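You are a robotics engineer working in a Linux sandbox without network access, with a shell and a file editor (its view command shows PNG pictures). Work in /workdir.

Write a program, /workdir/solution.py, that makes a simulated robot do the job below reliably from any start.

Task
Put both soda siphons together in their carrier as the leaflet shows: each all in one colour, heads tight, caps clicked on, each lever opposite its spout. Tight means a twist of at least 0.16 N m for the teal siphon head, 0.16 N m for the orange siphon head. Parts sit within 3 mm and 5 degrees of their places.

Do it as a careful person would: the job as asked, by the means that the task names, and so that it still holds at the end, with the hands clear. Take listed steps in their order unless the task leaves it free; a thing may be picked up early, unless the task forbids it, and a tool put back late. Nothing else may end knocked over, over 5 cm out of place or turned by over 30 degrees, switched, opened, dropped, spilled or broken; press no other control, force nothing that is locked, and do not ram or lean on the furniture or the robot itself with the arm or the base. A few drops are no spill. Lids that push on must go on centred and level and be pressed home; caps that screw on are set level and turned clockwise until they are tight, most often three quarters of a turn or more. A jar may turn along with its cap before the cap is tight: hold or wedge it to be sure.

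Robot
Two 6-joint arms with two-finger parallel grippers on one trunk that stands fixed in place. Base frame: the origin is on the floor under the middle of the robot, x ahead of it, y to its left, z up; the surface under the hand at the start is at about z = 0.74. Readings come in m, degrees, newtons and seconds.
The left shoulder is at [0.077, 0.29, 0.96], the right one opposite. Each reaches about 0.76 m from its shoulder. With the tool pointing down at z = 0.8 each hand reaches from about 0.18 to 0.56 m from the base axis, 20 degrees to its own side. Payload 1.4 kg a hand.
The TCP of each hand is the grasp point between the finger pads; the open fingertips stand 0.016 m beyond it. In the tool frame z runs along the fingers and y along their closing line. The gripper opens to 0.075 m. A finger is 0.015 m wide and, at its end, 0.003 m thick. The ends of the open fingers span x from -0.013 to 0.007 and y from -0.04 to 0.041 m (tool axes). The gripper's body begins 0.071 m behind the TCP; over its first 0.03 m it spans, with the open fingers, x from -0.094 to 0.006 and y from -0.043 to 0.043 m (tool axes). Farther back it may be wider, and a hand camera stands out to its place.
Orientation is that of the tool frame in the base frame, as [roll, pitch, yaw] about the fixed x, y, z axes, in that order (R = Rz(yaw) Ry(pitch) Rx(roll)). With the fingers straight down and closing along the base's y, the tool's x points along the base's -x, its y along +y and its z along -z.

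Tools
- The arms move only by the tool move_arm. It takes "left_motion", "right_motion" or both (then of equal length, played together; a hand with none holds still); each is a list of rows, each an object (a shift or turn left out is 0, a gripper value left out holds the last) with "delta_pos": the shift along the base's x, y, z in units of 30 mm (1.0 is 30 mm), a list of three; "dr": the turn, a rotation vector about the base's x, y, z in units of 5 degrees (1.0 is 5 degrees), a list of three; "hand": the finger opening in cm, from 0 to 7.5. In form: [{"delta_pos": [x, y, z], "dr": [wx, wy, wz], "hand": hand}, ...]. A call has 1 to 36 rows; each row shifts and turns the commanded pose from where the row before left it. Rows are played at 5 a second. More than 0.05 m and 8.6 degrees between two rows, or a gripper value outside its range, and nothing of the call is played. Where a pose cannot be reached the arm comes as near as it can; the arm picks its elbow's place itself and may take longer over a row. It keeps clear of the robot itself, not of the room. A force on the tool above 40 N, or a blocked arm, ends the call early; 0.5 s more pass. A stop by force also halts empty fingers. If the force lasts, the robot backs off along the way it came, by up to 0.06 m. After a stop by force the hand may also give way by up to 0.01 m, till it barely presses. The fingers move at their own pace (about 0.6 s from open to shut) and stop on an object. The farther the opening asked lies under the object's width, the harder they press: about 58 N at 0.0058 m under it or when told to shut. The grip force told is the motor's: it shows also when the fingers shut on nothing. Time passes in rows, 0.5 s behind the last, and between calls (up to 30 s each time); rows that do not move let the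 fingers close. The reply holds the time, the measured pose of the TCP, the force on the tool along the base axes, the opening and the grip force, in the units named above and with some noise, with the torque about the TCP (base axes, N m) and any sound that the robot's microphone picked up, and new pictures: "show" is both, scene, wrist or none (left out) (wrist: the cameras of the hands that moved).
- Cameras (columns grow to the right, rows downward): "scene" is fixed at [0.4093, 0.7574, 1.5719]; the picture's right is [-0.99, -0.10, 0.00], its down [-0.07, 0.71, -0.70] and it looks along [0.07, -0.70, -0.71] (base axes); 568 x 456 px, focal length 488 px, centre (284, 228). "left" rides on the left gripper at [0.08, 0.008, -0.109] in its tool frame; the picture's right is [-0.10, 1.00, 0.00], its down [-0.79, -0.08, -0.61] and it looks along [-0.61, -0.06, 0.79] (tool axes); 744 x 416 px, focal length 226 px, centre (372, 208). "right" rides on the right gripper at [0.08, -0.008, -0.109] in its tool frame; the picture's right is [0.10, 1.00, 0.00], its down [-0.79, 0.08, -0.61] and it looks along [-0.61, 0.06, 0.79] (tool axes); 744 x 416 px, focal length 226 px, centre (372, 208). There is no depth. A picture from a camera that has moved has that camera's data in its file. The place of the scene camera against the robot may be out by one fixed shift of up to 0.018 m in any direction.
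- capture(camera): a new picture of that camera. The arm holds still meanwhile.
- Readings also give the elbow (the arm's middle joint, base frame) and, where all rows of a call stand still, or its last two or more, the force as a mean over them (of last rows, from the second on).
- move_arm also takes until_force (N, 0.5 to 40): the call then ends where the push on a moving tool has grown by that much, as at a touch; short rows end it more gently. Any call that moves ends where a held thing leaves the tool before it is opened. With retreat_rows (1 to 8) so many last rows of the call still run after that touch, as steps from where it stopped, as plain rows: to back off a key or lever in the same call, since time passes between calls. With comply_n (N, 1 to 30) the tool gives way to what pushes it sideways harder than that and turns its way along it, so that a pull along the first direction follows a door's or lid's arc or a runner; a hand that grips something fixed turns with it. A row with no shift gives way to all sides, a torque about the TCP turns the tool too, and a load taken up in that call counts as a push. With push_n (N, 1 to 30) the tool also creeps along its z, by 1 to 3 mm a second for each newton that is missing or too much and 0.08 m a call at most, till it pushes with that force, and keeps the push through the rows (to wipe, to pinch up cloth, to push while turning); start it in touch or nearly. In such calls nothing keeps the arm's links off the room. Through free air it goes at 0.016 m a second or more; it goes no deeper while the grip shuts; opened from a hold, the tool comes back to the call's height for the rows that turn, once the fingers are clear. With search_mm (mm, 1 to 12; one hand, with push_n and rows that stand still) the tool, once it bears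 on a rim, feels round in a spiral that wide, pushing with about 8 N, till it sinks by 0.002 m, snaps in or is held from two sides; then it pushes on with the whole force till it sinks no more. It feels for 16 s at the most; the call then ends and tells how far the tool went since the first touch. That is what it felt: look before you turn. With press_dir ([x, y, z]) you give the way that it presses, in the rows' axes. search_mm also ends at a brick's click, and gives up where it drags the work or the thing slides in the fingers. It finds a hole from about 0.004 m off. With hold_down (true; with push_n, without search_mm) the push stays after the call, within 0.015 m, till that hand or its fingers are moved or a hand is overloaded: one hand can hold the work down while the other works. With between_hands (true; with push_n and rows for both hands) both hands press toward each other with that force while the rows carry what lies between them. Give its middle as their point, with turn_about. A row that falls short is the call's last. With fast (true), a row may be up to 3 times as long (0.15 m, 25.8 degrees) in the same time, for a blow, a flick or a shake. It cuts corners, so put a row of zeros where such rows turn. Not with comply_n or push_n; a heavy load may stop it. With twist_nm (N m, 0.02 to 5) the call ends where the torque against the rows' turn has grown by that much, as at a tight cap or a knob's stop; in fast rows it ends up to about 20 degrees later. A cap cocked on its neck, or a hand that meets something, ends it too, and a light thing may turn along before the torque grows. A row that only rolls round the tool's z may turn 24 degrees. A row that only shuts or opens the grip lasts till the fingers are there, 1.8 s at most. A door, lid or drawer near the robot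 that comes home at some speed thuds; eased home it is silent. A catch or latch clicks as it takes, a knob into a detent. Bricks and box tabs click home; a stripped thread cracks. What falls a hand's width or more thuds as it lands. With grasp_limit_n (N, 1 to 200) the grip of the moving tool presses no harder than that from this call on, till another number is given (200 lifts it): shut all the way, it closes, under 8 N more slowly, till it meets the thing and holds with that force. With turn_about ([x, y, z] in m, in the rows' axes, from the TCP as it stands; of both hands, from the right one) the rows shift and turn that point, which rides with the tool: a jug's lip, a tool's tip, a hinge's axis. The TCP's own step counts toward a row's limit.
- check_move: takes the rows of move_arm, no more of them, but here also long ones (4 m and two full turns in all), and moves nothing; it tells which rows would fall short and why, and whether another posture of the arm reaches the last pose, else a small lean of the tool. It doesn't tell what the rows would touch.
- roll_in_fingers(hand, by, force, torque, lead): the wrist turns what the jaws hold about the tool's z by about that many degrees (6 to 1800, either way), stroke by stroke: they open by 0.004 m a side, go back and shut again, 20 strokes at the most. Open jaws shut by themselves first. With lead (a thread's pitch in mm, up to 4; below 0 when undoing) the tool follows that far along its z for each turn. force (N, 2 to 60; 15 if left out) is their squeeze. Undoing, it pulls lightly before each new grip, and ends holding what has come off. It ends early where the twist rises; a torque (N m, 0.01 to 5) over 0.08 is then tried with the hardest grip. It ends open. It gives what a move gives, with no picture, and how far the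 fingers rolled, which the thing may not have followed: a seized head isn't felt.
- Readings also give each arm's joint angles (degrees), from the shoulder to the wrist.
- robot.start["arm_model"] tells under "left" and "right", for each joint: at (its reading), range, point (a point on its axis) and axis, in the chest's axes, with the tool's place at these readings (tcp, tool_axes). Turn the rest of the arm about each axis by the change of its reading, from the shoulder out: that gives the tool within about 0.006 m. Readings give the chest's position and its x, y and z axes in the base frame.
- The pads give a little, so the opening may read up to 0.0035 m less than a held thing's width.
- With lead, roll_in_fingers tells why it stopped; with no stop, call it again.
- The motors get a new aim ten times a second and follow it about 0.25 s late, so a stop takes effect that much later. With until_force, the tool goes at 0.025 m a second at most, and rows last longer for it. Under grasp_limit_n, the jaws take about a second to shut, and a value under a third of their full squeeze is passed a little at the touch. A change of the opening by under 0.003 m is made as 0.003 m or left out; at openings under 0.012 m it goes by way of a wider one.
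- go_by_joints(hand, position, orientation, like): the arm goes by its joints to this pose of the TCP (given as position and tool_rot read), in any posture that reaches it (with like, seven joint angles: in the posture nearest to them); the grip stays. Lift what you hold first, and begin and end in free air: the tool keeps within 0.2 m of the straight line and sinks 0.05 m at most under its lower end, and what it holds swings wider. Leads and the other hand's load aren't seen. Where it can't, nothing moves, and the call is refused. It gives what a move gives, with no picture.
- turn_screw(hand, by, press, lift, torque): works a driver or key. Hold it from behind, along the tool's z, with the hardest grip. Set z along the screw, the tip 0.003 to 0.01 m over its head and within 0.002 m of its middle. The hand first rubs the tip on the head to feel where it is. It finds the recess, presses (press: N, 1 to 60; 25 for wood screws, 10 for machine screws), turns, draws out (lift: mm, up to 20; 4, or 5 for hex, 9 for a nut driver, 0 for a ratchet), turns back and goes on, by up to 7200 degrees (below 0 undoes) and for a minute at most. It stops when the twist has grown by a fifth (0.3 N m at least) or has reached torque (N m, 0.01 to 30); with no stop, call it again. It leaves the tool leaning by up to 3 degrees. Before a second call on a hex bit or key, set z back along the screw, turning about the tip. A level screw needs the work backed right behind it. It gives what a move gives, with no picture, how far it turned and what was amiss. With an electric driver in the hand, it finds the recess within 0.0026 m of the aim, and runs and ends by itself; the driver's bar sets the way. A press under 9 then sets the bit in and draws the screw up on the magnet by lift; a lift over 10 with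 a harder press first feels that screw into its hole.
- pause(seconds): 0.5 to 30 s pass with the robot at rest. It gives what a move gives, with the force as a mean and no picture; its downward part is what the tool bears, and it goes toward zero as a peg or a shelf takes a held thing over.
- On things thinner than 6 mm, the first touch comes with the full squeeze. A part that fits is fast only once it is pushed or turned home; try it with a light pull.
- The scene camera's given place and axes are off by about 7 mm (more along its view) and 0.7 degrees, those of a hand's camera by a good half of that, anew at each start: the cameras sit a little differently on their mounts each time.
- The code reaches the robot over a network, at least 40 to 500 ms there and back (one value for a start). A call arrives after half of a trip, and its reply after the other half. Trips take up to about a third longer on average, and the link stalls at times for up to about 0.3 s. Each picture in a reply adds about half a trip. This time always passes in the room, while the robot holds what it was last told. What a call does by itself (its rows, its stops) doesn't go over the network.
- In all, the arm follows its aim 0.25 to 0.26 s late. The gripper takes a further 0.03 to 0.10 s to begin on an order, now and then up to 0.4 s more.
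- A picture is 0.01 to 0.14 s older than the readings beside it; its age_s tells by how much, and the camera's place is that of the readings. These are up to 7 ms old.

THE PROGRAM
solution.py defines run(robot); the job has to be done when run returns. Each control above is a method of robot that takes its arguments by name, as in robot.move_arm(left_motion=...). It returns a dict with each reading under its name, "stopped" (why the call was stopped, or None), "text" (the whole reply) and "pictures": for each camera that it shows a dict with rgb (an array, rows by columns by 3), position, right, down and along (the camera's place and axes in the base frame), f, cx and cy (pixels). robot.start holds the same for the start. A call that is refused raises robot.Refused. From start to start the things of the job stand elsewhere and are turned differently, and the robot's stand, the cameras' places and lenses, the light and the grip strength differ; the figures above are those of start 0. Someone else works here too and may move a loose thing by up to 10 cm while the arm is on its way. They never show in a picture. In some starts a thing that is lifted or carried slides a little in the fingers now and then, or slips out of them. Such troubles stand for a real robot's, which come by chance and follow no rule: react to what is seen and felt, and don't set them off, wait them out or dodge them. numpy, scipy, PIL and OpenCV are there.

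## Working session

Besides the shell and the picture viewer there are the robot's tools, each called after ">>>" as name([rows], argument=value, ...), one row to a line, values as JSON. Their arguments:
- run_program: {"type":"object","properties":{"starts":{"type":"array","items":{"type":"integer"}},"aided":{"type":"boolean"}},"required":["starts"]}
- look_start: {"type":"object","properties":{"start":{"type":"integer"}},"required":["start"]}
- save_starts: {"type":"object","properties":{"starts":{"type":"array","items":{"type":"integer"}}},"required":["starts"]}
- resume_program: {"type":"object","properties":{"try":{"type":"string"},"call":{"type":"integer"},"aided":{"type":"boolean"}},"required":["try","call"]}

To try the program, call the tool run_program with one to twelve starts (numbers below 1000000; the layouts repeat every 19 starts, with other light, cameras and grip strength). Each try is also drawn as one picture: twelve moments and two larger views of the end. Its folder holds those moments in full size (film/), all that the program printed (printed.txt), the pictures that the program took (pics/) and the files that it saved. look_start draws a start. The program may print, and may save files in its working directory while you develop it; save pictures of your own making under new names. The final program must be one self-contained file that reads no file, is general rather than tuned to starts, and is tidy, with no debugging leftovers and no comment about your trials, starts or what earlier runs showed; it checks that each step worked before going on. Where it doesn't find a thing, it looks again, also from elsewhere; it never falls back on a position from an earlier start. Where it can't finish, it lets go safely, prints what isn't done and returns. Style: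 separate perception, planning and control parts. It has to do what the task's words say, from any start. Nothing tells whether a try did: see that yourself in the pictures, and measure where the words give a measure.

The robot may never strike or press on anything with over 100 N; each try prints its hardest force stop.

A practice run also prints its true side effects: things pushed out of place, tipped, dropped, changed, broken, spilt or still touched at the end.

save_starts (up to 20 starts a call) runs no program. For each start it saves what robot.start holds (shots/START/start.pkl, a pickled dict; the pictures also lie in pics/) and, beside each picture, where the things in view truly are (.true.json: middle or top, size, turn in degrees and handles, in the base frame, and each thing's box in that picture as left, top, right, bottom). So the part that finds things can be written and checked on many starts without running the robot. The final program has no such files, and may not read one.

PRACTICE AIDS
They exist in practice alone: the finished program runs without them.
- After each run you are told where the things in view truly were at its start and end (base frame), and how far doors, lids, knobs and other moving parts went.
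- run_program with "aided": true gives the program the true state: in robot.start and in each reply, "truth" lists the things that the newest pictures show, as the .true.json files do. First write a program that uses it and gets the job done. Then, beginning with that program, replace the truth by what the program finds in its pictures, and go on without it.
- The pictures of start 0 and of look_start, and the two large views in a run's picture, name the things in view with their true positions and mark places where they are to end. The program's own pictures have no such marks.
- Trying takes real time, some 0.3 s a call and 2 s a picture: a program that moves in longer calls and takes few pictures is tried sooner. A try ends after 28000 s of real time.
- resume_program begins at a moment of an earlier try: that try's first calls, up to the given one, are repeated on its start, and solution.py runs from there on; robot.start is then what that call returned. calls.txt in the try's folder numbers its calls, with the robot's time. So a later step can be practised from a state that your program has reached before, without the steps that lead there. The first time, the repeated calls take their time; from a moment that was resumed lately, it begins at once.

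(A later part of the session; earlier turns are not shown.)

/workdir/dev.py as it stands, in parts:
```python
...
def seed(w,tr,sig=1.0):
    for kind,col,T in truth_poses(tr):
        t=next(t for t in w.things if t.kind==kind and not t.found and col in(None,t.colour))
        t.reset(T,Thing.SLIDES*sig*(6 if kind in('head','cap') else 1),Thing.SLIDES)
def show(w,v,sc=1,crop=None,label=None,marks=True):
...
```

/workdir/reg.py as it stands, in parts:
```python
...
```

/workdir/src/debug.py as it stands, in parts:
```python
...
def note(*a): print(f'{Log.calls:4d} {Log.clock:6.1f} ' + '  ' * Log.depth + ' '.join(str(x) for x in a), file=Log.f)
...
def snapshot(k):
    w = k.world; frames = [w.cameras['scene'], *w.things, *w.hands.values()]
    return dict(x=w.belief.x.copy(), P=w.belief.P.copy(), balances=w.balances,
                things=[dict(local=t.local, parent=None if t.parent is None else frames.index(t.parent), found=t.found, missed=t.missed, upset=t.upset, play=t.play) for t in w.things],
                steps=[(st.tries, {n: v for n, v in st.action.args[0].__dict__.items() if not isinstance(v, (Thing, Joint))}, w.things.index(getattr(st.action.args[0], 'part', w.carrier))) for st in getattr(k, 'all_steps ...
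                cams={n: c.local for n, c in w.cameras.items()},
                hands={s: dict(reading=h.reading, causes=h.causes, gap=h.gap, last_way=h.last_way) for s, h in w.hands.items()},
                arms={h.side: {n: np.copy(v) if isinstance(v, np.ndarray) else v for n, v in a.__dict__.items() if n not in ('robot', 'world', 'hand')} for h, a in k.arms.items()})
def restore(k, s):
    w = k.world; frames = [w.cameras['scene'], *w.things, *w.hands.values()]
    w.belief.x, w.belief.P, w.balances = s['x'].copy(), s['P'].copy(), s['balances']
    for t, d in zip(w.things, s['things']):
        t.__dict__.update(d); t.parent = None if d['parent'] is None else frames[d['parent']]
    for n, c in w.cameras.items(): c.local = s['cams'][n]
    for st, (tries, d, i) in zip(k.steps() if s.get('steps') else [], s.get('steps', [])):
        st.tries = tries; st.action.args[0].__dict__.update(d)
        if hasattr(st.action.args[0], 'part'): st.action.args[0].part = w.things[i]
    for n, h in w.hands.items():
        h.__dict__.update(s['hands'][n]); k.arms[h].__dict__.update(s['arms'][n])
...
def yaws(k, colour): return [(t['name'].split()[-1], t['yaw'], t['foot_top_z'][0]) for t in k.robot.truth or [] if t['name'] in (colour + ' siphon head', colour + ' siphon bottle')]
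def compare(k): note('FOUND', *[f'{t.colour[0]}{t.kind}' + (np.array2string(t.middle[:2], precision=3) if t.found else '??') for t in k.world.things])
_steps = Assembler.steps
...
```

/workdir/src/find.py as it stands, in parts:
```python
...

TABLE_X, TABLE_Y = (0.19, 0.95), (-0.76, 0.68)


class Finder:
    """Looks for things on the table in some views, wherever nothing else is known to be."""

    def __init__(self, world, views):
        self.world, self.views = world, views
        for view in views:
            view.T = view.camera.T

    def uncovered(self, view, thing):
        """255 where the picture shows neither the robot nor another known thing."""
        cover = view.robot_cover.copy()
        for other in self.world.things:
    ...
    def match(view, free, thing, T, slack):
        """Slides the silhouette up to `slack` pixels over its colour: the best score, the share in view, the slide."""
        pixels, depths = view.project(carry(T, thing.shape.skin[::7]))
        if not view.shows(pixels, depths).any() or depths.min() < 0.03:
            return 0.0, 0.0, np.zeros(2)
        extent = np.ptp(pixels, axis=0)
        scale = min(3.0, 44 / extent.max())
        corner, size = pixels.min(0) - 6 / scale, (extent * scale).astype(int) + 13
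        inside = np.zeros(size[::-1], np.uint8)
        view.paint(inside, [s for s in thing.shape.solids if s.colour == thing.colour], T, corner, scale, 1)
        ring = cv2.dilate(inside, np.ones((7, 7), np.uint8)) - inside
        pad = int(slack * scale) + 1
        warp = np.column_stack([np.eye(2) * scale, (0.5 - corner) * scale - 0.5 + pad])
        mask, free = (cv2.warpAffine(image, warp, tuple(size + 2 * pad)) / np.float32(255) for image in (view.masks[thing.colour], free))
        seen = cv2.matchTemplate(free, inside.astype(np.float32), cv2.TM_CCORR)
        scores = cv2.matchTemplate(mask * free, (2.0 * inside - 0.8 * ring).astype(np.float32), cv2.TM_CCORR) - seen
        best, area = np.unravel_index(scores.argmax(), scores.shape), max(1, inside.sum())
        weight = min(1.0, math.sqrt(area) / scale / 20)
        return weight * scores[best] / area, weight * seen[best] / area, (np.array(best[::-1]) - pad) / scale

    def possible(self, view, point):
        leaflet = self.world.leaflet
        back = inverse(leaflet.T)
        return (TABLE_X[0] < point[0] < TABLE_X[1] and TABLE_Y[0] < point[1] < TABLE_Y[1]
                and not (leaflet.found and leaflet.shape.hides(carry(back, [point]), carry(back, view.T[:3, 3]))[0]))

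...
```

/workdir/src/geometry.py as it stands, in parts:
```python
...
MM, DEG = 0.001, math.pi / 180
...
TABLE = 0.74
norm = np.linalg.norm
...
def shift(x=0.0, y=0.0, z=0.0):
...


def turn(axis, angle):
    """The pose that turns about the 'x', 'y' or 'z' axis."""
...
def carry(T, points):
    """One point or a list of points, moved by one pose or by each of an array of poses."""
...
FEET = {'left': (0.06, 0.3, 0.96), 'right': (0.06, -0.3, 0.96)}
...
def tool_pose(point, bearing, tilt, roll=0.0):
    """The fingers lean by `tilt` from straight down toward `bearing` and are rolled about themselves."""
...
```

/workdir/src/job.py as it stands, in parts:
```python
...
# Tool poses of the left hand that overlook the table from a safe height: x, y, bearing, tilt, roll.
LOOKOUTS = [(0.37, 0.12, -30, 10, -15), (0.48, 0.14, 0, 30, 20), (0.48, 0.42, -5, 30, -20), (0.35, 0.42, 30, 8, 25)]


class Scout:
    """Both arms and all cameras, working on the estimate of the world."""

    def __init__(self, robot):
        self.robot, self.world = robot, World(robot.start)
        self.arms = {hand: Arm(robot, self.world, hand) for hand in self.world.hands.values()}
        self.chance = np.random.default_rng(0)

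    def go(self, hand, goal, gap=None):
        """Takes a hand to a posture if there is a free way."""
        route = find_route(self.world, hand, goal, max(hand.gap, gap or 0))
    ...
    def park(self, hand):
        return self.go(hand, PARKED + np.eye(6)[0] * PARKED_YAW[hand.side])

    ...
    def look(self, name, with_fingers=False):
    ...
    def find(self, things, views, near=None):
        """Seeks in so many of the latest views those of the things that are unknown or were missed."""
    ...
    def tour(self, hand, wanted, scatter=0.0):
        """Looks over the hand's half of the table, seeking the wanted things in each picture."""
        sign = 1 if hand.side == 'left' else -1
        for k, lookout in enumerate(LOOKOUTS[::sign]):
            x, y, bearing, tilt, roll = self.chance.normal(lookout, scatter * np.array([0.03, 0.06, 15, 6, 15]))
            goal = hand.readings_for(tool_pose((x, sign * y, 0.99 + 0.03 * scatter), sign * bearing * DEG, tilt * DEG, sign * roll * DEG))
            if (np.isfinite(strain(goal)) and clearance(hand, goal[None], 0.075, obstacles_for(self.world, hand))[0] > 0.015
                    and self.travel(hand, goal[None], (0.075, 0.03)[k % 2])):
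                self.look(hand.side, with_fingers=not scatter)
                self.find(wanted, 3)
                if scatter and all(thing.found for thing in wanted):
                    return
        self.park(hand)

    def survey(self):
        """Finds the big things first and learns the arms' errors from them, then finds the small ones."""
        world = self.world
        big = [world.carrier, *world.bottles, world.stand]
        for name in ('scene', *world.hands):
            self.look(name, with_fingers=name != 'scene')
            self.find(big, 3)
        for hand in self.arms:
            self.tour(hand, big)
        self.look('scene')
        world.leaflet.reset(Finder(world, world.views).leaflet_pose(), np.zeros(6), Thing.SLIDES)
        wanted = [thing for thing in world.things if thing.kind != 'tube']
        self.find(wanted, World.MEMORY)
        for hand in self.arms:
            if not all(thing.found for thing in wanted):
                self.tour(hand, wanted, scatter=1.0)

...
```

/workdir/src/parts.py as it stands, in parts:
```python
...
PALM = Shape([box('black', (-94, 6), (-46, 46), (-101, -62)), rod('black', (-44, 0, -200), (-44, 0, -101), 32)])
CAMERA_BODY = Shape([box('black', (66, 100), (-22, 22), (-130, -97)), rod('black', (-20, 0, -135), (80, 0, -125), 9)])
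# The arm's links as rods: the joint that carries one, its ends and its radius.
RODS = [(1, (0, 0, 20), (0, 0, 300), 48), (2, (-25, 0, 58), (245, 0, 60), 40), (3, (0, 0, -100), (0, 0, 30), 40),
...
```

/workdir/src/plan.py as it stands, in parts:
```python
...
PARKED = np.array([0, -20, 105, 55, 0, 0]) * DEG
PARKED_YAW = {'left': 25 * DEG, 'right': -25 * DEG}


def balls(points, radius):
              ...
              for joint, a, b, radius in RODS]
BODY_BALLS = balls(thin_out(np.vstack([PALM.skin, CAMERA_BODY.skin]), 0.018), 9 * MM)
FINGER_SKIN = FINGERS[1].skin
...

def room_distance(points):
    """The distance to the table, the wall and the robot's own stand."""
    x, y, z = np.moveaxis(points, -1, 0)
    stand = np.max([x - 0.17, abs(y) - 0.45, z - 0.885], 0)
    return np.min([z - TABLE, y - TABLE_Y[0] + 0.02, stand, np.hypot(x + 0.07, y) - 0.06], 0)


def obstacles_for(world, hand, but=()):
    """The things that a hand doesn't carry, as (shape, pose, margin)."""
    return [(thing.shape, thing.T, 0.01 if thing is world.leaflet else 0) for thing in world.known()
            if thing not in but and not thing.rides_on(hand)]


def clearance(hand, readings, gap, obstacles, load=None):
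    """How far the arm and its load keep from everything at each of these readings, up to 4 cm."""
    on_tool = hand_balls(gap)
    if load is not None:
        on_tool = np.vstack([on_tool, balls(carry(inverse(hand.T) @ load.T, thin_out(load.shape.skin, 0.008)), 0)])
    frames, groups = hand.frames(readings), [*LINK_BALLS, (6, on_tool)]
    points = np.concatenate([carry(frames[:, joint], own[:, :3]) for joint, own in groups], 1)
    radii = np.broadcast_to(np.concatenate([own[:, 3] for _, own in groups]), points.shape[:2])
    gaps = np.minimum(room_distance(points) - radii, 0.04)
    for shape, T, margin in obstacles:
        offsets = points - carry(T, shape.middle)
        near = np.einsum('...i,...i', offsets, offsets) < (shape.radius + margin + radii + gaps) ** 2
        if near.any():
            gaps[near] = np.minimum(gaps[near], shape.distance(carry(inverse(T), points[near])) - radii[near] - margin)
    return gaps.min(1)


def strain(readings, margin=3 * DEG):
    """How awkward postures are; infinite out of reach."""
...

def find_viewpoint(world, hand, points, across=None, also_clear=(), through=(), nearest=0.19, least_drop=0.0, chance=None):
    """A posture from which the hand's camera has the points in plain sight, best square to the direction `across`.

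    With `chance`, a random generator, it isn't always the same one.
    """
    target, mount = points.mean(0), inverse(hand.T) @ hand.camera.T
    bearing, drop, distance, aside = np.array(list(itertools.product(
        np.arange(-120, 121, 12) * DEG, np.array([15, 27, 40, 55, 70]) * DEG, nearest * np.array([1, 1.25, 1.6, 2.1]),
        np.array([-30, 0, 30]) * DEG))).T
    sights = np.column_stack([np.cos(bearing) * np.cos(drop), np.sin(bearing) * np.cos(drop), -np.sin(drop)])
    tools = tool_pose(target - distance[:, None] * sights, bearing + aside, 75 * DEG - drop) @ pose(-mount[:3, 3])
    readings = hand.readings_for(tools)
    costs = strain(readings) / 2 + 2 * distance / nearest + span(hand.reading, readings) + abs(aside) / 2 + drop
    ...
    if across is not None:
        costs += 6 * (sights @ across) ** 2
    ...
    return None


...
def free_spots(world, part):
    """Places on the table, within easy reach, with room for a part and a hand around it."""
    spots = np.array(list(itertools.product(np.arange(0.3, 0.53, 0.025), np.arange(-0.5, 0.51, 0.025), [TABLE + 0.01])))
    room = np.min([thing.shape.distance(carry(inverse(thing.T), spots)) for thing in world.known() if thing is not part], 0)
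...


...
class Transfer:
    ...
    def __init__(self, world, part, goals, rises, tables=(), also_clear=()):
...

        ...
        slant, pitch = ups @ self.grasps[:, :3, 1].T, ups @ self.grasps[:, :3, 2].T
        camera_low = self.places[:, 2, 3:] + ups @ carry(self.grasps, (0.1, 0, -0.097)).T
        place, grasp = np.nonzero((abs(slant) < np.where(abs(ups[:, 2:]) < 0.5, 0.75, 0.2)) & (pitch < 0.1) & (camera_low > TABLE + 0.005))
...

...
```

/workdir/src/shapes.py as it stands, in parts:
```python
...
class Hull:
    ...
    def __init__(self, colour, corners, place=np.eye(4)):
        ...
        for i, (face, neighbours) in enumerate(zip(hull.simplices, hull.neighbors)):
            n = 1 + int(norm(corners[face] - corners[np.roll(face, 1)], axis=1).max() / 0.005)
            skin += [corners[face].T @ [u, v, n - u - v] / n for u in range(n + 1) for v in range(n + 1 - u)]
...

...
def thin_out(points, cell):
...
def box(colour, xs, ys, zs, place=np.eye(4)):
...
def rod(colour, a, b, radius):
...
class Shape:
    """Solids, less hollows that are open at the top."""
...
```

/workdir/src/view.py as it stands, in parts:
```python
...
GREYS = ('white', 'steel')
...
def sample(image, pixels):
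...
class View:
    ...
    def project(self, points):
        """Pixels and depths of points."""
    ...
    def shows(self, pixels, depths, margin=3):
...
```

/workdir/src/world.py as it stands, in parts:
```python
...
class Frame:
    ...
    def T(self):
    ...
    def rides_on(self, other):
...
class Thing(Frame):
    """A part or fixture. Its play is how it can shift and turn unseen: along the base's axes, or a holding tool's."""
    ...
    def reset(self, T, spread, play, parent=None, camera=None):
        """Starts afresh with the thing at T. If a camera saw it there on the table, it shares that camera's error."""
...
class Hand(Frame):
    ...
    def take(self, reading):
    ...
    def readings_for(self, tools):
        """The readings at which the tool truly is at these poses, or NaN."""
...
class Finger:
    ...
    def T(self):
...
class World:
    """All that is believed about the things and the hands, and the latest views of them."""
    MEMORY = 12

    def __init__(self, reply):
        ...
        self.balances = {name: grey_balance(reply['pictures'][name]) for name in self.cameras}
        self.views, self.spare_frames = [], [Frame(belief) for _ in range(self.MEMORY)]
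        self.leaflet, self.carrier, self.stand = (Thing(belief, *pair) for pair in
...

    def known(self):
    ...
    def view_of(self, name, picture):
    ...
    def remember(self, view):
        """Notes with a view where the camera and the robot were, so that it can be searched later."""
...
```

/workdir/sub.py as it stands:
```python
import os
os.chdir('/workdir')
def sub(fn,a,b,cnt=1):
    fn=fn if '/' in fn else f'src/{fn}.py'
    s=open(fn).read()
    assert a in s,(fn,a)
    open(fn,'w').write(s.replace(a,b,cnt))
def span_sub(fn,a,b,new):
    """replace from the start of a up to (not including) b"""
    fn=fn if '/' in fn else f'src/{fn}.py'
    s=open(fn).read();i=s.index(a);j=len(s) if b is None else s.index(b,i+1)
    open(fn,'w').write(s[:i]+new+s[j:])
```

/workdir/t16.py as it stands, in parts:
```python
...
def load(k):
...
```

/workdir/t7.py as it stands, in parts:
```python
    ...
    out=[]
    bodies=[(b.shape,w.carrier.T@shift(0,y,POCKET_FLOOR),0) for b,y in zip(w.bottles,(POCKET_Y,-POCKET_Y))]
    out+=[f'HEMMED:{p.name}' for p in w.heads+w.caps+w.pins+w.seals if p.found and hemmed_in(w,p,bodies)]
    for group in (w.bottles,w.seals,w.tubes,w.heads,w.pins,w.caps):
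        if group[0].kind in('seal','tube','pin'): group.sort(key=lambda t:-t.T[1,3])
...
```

View /workdir/v/a.png

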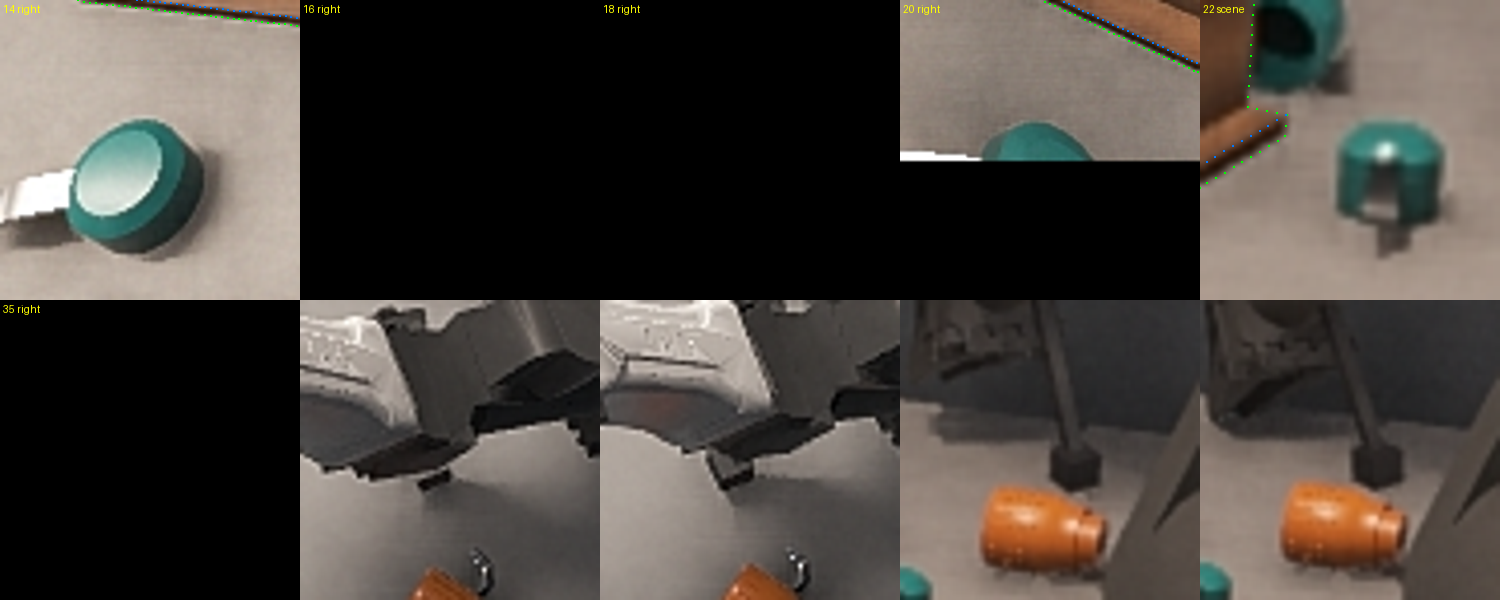

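```bash
cd /workdir && python3 - <<'EOF'
from sub import *
sub('parts',"""CAMERA_BODY = Shape([box('black', (66, 100), (-22, 22), (-130, -97)), rod('black', (-20, 0, -135), (80, 0, -125), 9)])
""","""CAMERA_BODY = Shape([box('black', (-12, 12), (-21, 21), (-31, 0), shift(0.08, 0, -0.109) @ turn('y', -37.7 * DEG)),
                     rod('black', (-20, 0, -135), (88, 0, -125), 9)])
WALL = Shape([box('paint', (-400, 1200), (-200, -20), (600, 1600))])
""")
sub('shapes',"n = 1 + int(norm(corners[face] - corners[np.roll(face, 1)], axis=1).max() / 0.005)","n = 1 + min(int(norm(corners[face] - corners[np.roll(face, 1)], axis=1).max() / 0.005), 110)")
sub('plan',"BODY_BALLS = balls(thin_out(np.vstack([PALM.skin, CAMERA_BODY.skin]), 0.018), 9 * MM)",
"BODY_BALLS = np.vstack([balls(thin_out(PALM.skin, 0.018), 9 * MM), balls(thin_out(CAMERA_BODY.skin, 0.009), 3 * MM)])")
span_sub('plan',"def room_distance","def clearance",'''def room_distance(points):
    """The distance to the table and the robot's own stand."""
    x, y, z = np.moveaxis(points, -1, 0)
    stand = np.max([x - 0.17, abs(y) - 0.45, z - 0.885], 0)
    return np.min([z - TABLE, stand, np.hypot(x + 0.07, y) - 0.06], 0)


def obstacles_for(world, hand, but=()):
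    """The wall and the things that a hand doesn't carry, as (shape, pose, margin)."""
    return [(WALL, shift(y=world.table_edge), 0)] + [(thing.shape, thing.T, 0.01 if thing is world.leaflet else 0)
                                                     for thing in world.known() if thing not in but and not thing.rides_on(hand)]


''')
sub('plan',"carry(self.grasps, (0.1, 0, -0.097)).T","carry(self.grasps, (0.09, 0, -0.102)).T")
sub('plan',"np.arange(-0.5, 0.51, 0.025), [TABLE + 0.01])))","np.arange(max(-0.5, world.table_edge + 0.12), 0.45, 0.025),\n                                             [TABLE + 0.01])))")
sub('plan',"""PARKED_YAW = {'left': 25 * DEG, 'right': -25 * DEG}
""","")
sub('plan',"def find_viewpoint(",'''def parking_posture(world, hand):
    """A posture drawn back from the work, and turned outward as far as the wall leaves room."""
    postures = PARKED + np.outer(np.arange(25, -6, -5) * DEG * np.sign(FEET[hand.side][1]), np.eye(6)[0])
    return postures[np.argmax(clearance(hand, postures, 0.075, obstacles_for(world, hand)))]


def find_viewpoint(''')
sub('job',"PARKED + np.eye(6)[0] * PARKED_YAW[hand.side]","parking_posture(self.world, hand)")
sub('world',"""        self.views, self.spare_frames =""","""        self.table_edge = -0.47  # the y of the table's right edge, behind which stands a wall; near till it is seen
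        self.views, self.spare_frames =""")
sub('world',"MEMORY = 12","MEMORY = 14")
sub('find',"TABLE_X, TABLE_Y = (0.19, 0.95), (-0.76, 0.68)","TABLE_X, TABLE_WIDTH = (0.17, 0.95), 1.33")
sub('find',"TABLE_Y[0] < point[1] < TABLE_Y[1]","-0.06 < point[1] - self.world.table_edge < TABLE_WIDTH")
sub('find',"""        seen = cv2.matchTemplate(free""","""        if thing.colour not in GREYS:
            mask = (mask + cv2.morphologyEx(mask, cv2.MORPH_CLOSE, HIGHLIGHT) * 3) / 4
        seen = cv2.matchTemplate(free""")
sub('find',"\n\n\nclass Finder","\nHIGHLIGHT = cv2.getStructuringElement(cv2.MORPH_ELLIPSE, (17, 17))  # gaps in a glossy thing's colour, at the scale of matching\n\n\nclass Finder")
open('src/find.py','a').write('''
    def table_edge(self):
        """The y at which the light table gives way to the dark wall, or None if that isn't in view."""
        ys, xs = np.arange(-0.95, -0.4, 0.004), np.arange(0.26, 0.85, 0.02)
        scores = np.zeros(len(ys))
        for view in self.views:
            strips = np.stack(np.broadcast_arrays(xs, np.append(ys + 0.015, ys - 0.015)[:, None], TABLE), -1)
            pixels, depths = view.project(strips)
            clear = np.logical_and(*np.split(view.shows(pixels, depths) & (sample(view.robot_cover, pixels) == 0), 2))
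            inner, outer = np.split(sample(view.rgb, pixels).mean(-1), 2)
            scores += (clear * np.clip((inner - outer) / (inner + 1), -0.4, 0.4)).sum(1) / depths.mean()
        return ys[scores.argmax()] if scores.max() > 3 else None
''')
sub('find',"scores += (clear * np.clip((inner - outer) / (inner + 1), -0.4, 0.4)).sum(1) / depths.mean()","scores += (clear * np.clip((inner - outer) / (inner + 1), -0.4, 0.4)).sum(1) / (0.2 + abs(view.T[1, 3] + 0.6))")
EOF
cat > t19.py <<'EOF'
exec(open('/workdir/dev.py').read())
st=pickle.load(open('shots/0/start.pkl','rb'));w=World(st)
def cover(L):
    xs,ys=np.arange(0.82,0.2,-0.04),np.arange(0.6,-0.7,-0.04);G=np.stack(np.broadcast_arrays(xs[:,None],ys[None,:],TABLE+0.01),-1);N=np.zeros(G.shape[:2],int)
    for side,sign in (('left',1),('right',-1)):
        h=w.hands[side]
        for k,(x,y,b,t,r) in enumerate(L):
            q=h.readings_for(tool_pose((x,sign*y,0.99),sign*b*DEG,t*DEG,sign*r*DEG))
            if side=='left': print(np.round(q/DEG),strain(q))
            h.take(q);h.gap=(0.075,0.03)[k%2];v=w.view_of(side,st['pictures'][side]);w.remember(v)
            u,z=v.project(G);N+=v.shows(u,z,12)&(sample(v.robot_cover,u)==0)&(norm(G-v.T[:3,3],axis=-1)<0.6)
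    for x,row in zip(xs,N): print(f'{x:.2f}',''.join(map(str,row)))
cover(LOOKOUTS)
cover([(0.35,0.25,-10,6,70),(0.48,0.14,-10,30,10),(0.37,0.12,-30,8,-15),(0.48,0.40,-5,30,-20),(0.34,0.32,10,6,-65)])
EOF
python3 t19.py
```

```text
[-28.  19.  78.  72.  -0.  13.] 0.2560482857341826
[-25.  23.  75.  53.  12.   2.] 0.023470946102366195
[ 20.  20.  80.  52. -12.  -2.] 0.02356681082152214
[ 20.  11.  89.  72.   1. -15.] 0.23366350083924947
0.82 011112222221111221112222221111010
0.78 111222222222322222322222222211111
0.74 112333233223443434432233233321111
0.70 112334333443455455434433343321111
0.66 211244334544555655544543344311222
0.62 222333344554565666545543333322222
0.58 222333235664566466546653233332222
0.54 223233334555445454555543333232222
0.50 223332234444555655544443223332222
0.46 111222234444455654444443222211122
0.42 111112234444445654444443221111111
0.38 111111123334444444443332111111111
0.34 111111122233333433333222111111111
0.30 111111122222233233222222111111111
0.26 000000011111111011111111000000000
0.22 000000011111100000111111000000000
[-18.   3.  98.  72.   1. -62.] 0.2504743765799074
[-23.  22.  78.  50.   7.   1.] 0.006754549613478129
[-28.  21.  75.  75.  -0.  13.] 0.42543985537922
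[ 18.  19.  82.  51. -11.   0.] 0.01932568172114865
[ 12.  -0. 102.  72.  -0.  63.] 0.24197378610114642
0.82 111112332222111211122233321111100
0.78 111222344444322222344444322211111
0.74 112233455445664446654455433221111
0.70 112334555555666666655555543321111
0.66 111244555655766666755655544211111
0.62 111233555665567676556655533221111
0.58 222233446765565656557764433222221
0.54 223323345676445454467654332332221
0.50 223333245554566666545554223332222
0.46 211222245554556665545554222211122
0.42 111122255554555455545555221111111
0.38 111111144544544444544544111111111
0.34 111111133333444444433333111111110
0.30 000011133222444444322233111000000
0.26 011111133222211211222233111110000
0.22 111111133222211011222233111111100
```

```bash
cd /workdir && grep -A4 "19:59:0" ps.log | head -6 | cut -c1-170; free -m | head -2; python3 - <<'EOF'
from sub import *
span_sub('job',"LOOKOUTS = ","\n\nclass Scout","LOOKOUTS = [(0.35, 0.25, -10, 6, 70), (0.37, 0.12, -30, 8, -15), (0.48, 0.14, -10, 30, 10), (0.48, 0.4, -5, 30, -20), (0.34, 0.35, 15, 6, -60)]\n")
sub('job',"enumerate(LOOKOUTS[::sign])","enumerate(LOOKOUTS)")
sub('job',"""                self.find(wanted, 3)
                if scatter and all(thing.found for thing in wanted):
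                    return
""","""                self.find(wanted, 3)
                if not scatter:
                    self.world.table_edge = Finder(self.world, self.world.views).table_edge() or self.world.table_edge
                elif all(thing.found for thing in wanted):
                    return
""")
sub('job',"""        for name in ('scene', *world.hands):
            self.look(name, with_fingers=name != 'scene')
            self.find(big, 3)
""","""        for name in ('scene', *world.hands):
            self.look(name, with_fingers=name != 'scene')
            world.table_edge = Finder(world, world.views).table_edge() or world.table_edge
            self.find(big, 3)
""")
sub('debug',"note('FOUND', ","note('FOUND', f'edge {k.world.table_edge:.3f} vs {k.world.carrier.T[1, 3] - 0.64:.3f}', ")
sub('debug',"balances=w.balances,","balances=w.balances, edge=w.table_edge,")
sub('debug',"    for t, d in zip(w.things, s['things']):","    w.table_edge = s.get('edge', -0.7)\n    for t, d in zip(w.things, s['things']):")
sub('/workdir/dev.py',"        t.reset(T,Thing.SLIDES*sig","        if kind=='carrier': w.table_edge=T[1,3]-0.64\n        t.reset(T,Thing.SLIDES*sig")
s=open('t7.py').read();i=s.index("    bodies=[(b.shape");j=s.index("    for group in");open('t7.py','w').write(s[:i]+s[j:])
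EOF
(python3 t7.py 1 3 5 8 9 > a.txt &  python3 t7.py 10 12 13 14 18 > b.txt; wait); cat a.txt b.txt | cut -c1-330; python3 reg.py 2>&1 | tail -7 | cut -c1-200
```

```text
19:59:01
 5218      63  0.0  3296 timeout 28000 python3 -u -m robot_link
--
               total        used        free      shared  buff/cache   available
Mem:            3984         331        3452          13         421        3653
1 3s 289MB bottle:L52(0.5) bottle:L52(0.6) seal:L30(0.6) seal:L38(0.6) tube:L68(1.3) tube:L68(1.3) head:L90(1.7) [l50,-65] head:R75(1.1) [l35,-50] pin:L38(0.6) pin:L45(0.7) cap:L38(0.4) cap:L45(0.8)
3 3s 307MB bottle:L52(0.5) bottle:L52(0.5) seal:L38(0.6) seal:R45(0.8) tube:L52(1.2) tube:R68(1.3) head:R105L52(2.1) [l40,-75] head:NOTAKE!! [r85,-25] pin:L45(0.7) pin:L52(0.7) cap:L45(0.5) cap:R0L52(0.7)
5 2s 310MB bottle:R68(0.7) bottle:L52(0.5) seal:L38(0.6) seal:L45(0.6) tube:L52(1.2) tube:R68(1.3) head:R90(1.5) [l40,-75] head:R83(1.2) [r85,-25] pin:L45(0.7) pin:R52(0.7) cap:R30L45(1.0) cap:L23R52(1.0)
8 2s 316MB bottle:L52(0.6) bottle:L52(0.5) seal:L30(0.6) seal:L38(0.6) tube:L52(1.2) tube:L52(1.3) head:R90(1.6) [l50,-65] head:NOTAKE!! [l35,-50] pin:L38(0.6) pin:L45(0.7) cap:R15L38(0.6) cap:R38L45(1.6)
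9 2s 316MB bottle:L52(0.6) bottle:L52(0.5) seal:L38(0.6) seal:L45(0.6) tube:L52(1.2) tube:R68(1.3) head:R83(2.1) [l40,-75] head:R75L52(1.8) [r85,-25] pin:L45(0.7) pin:R52(1.4) cap:L45(0.6) cap:R0L52(0.7)
10 4s 288MB bottle:R52(0.5) bottle:R60(0.6) seal:L52(0.7) seal:R45(0.6) tube:R68(1.3) tube:R52(1.2) head:R38R52(2.7) [l20,-85] head:R68(1.1) [r70,-40] pin:R52(0.7) pin:R45(0.7) cap:R52(0.5) cap:R52(3.2)
12 3s 307MB bottle:L52(0.5) bottle:R52(0.5) seal:L38(0.6) seal:L45(0.7) tube:L52(1.2) tube:R68(1.3) head:R75(2.1) [l40,-75] head:R135L75(2.4) [r85,-25] pin:L45(0.7) pin:L52(0.7) cap:R0L45(0.6) cap:L15R52(0.9)
13 2s 327MB bottle:L52(0.5) bottle:L60(0.6) seal:L45(0.6) seal:R38(1.0) tube:R68(1.3) tube:R52(1.2) head:R60(1.0) [l30,-85] head:NOTAKE!! [r75,-35] pin:L52(0.7) pin:R45(0.9) cap:R52(1.0) cap:R30R45(1.2)
14 2s 327MB bottle:R52(0.6) bottle:L75(0.9) seal:R45(0.6) seal:R38(0.6) tube:R68(1.3) tube:R52(1.2) head:R38R45(1.7) [r65,-35] head:R52(1.0) [r65,-45] pin:R52(0.7) pin:R45(0.7) cap:R45(0.9) cap:NOTAKE!!
18 2s 327MB bottle:R52(0.5) bottle:R60(0.8) seal:R45(0.6) seal:R38(0.7) tube:L68(1.3) tube:R52(1.2) head:R68(2.3) [r65,-35] head:R52(1.0) [r65,-45] pin:NOTAKE!! pin:R45(0.7) cap:R0R45(0.7) cap:R38(0.5)
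    ...<2 lines>...
                       out=out,
                       weights=wgt)
    slices_having_nans = np.isnan(arr[-1, ...])
                                  ~~~^^^^^^^^^
IndexError: index -1 is out of bounds for axis 0 with size 0
```

```bash
cd /workdir && sed -i "s/box('black', (-12, 12), (-21, 21), (-31, 0)/box('black', (-12, 12), (-15, 15), (-31, 0)/" src/parts.py && cat reg.py && python3 reg.py 2>&1 | head -12 | cut -c1-200
```

```text
"""replay logged looks through track: reg.py run..."""
exec(open('/workdir/dev.py').read())
tot=[];t0=time.time()
for name in sys.argv[1:]:
    r=Run(name);w=r.w;miss=[];n=0
    for L in r.looks:
        v=r.at(L[0],False,L[2]);n+=1
        for t in w.things: t.missed=False
        s=w.track(v)
        miss+=[f'{L[0]}{L[2][0]}:{t.colour[0]}{t.kind}' for t in w.known() if t.missed]
        tot+=[(x.coloured,x.edged,norm(w.belief.x[t.slot][:3]-L[4][t.slot][:3])/MM) for t,x in s.items() if x.telling]
    print(name,n,'missed',len(miss),*miss)
tot=np.array(tot);print(len(tot),'mean',tot.mean(0),'p10',np.percentile(tot,10,0),f'{time.time()-t0:.0f}s')
/workdir/reg.py:13: RuntimeWarning: Mean of empty slice.
  tot=np.array(tot);print(len(tot),'mean',tot.mean(0),'p10',np.percentile(tot,10,0),f'{time.time()-t0:.0f}s')
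numpy/_core/_methods.py:144: RuntimeWarning: invalid value encountered in scalar divide
  ret = ret.dtype.type(ret / rcount)
Traceback (most recent call last):
  File "/workdir/reg.py", line 13, in <module>
    tot=np.array(tot);print(len(tot),'mean',tot.mean(0),'p10',np.percentile(tot,10,0),f'{time.time()-t0:.0f}s')
                                                              ~~~~~~~~~~~~~^^^^^^^^^^
```

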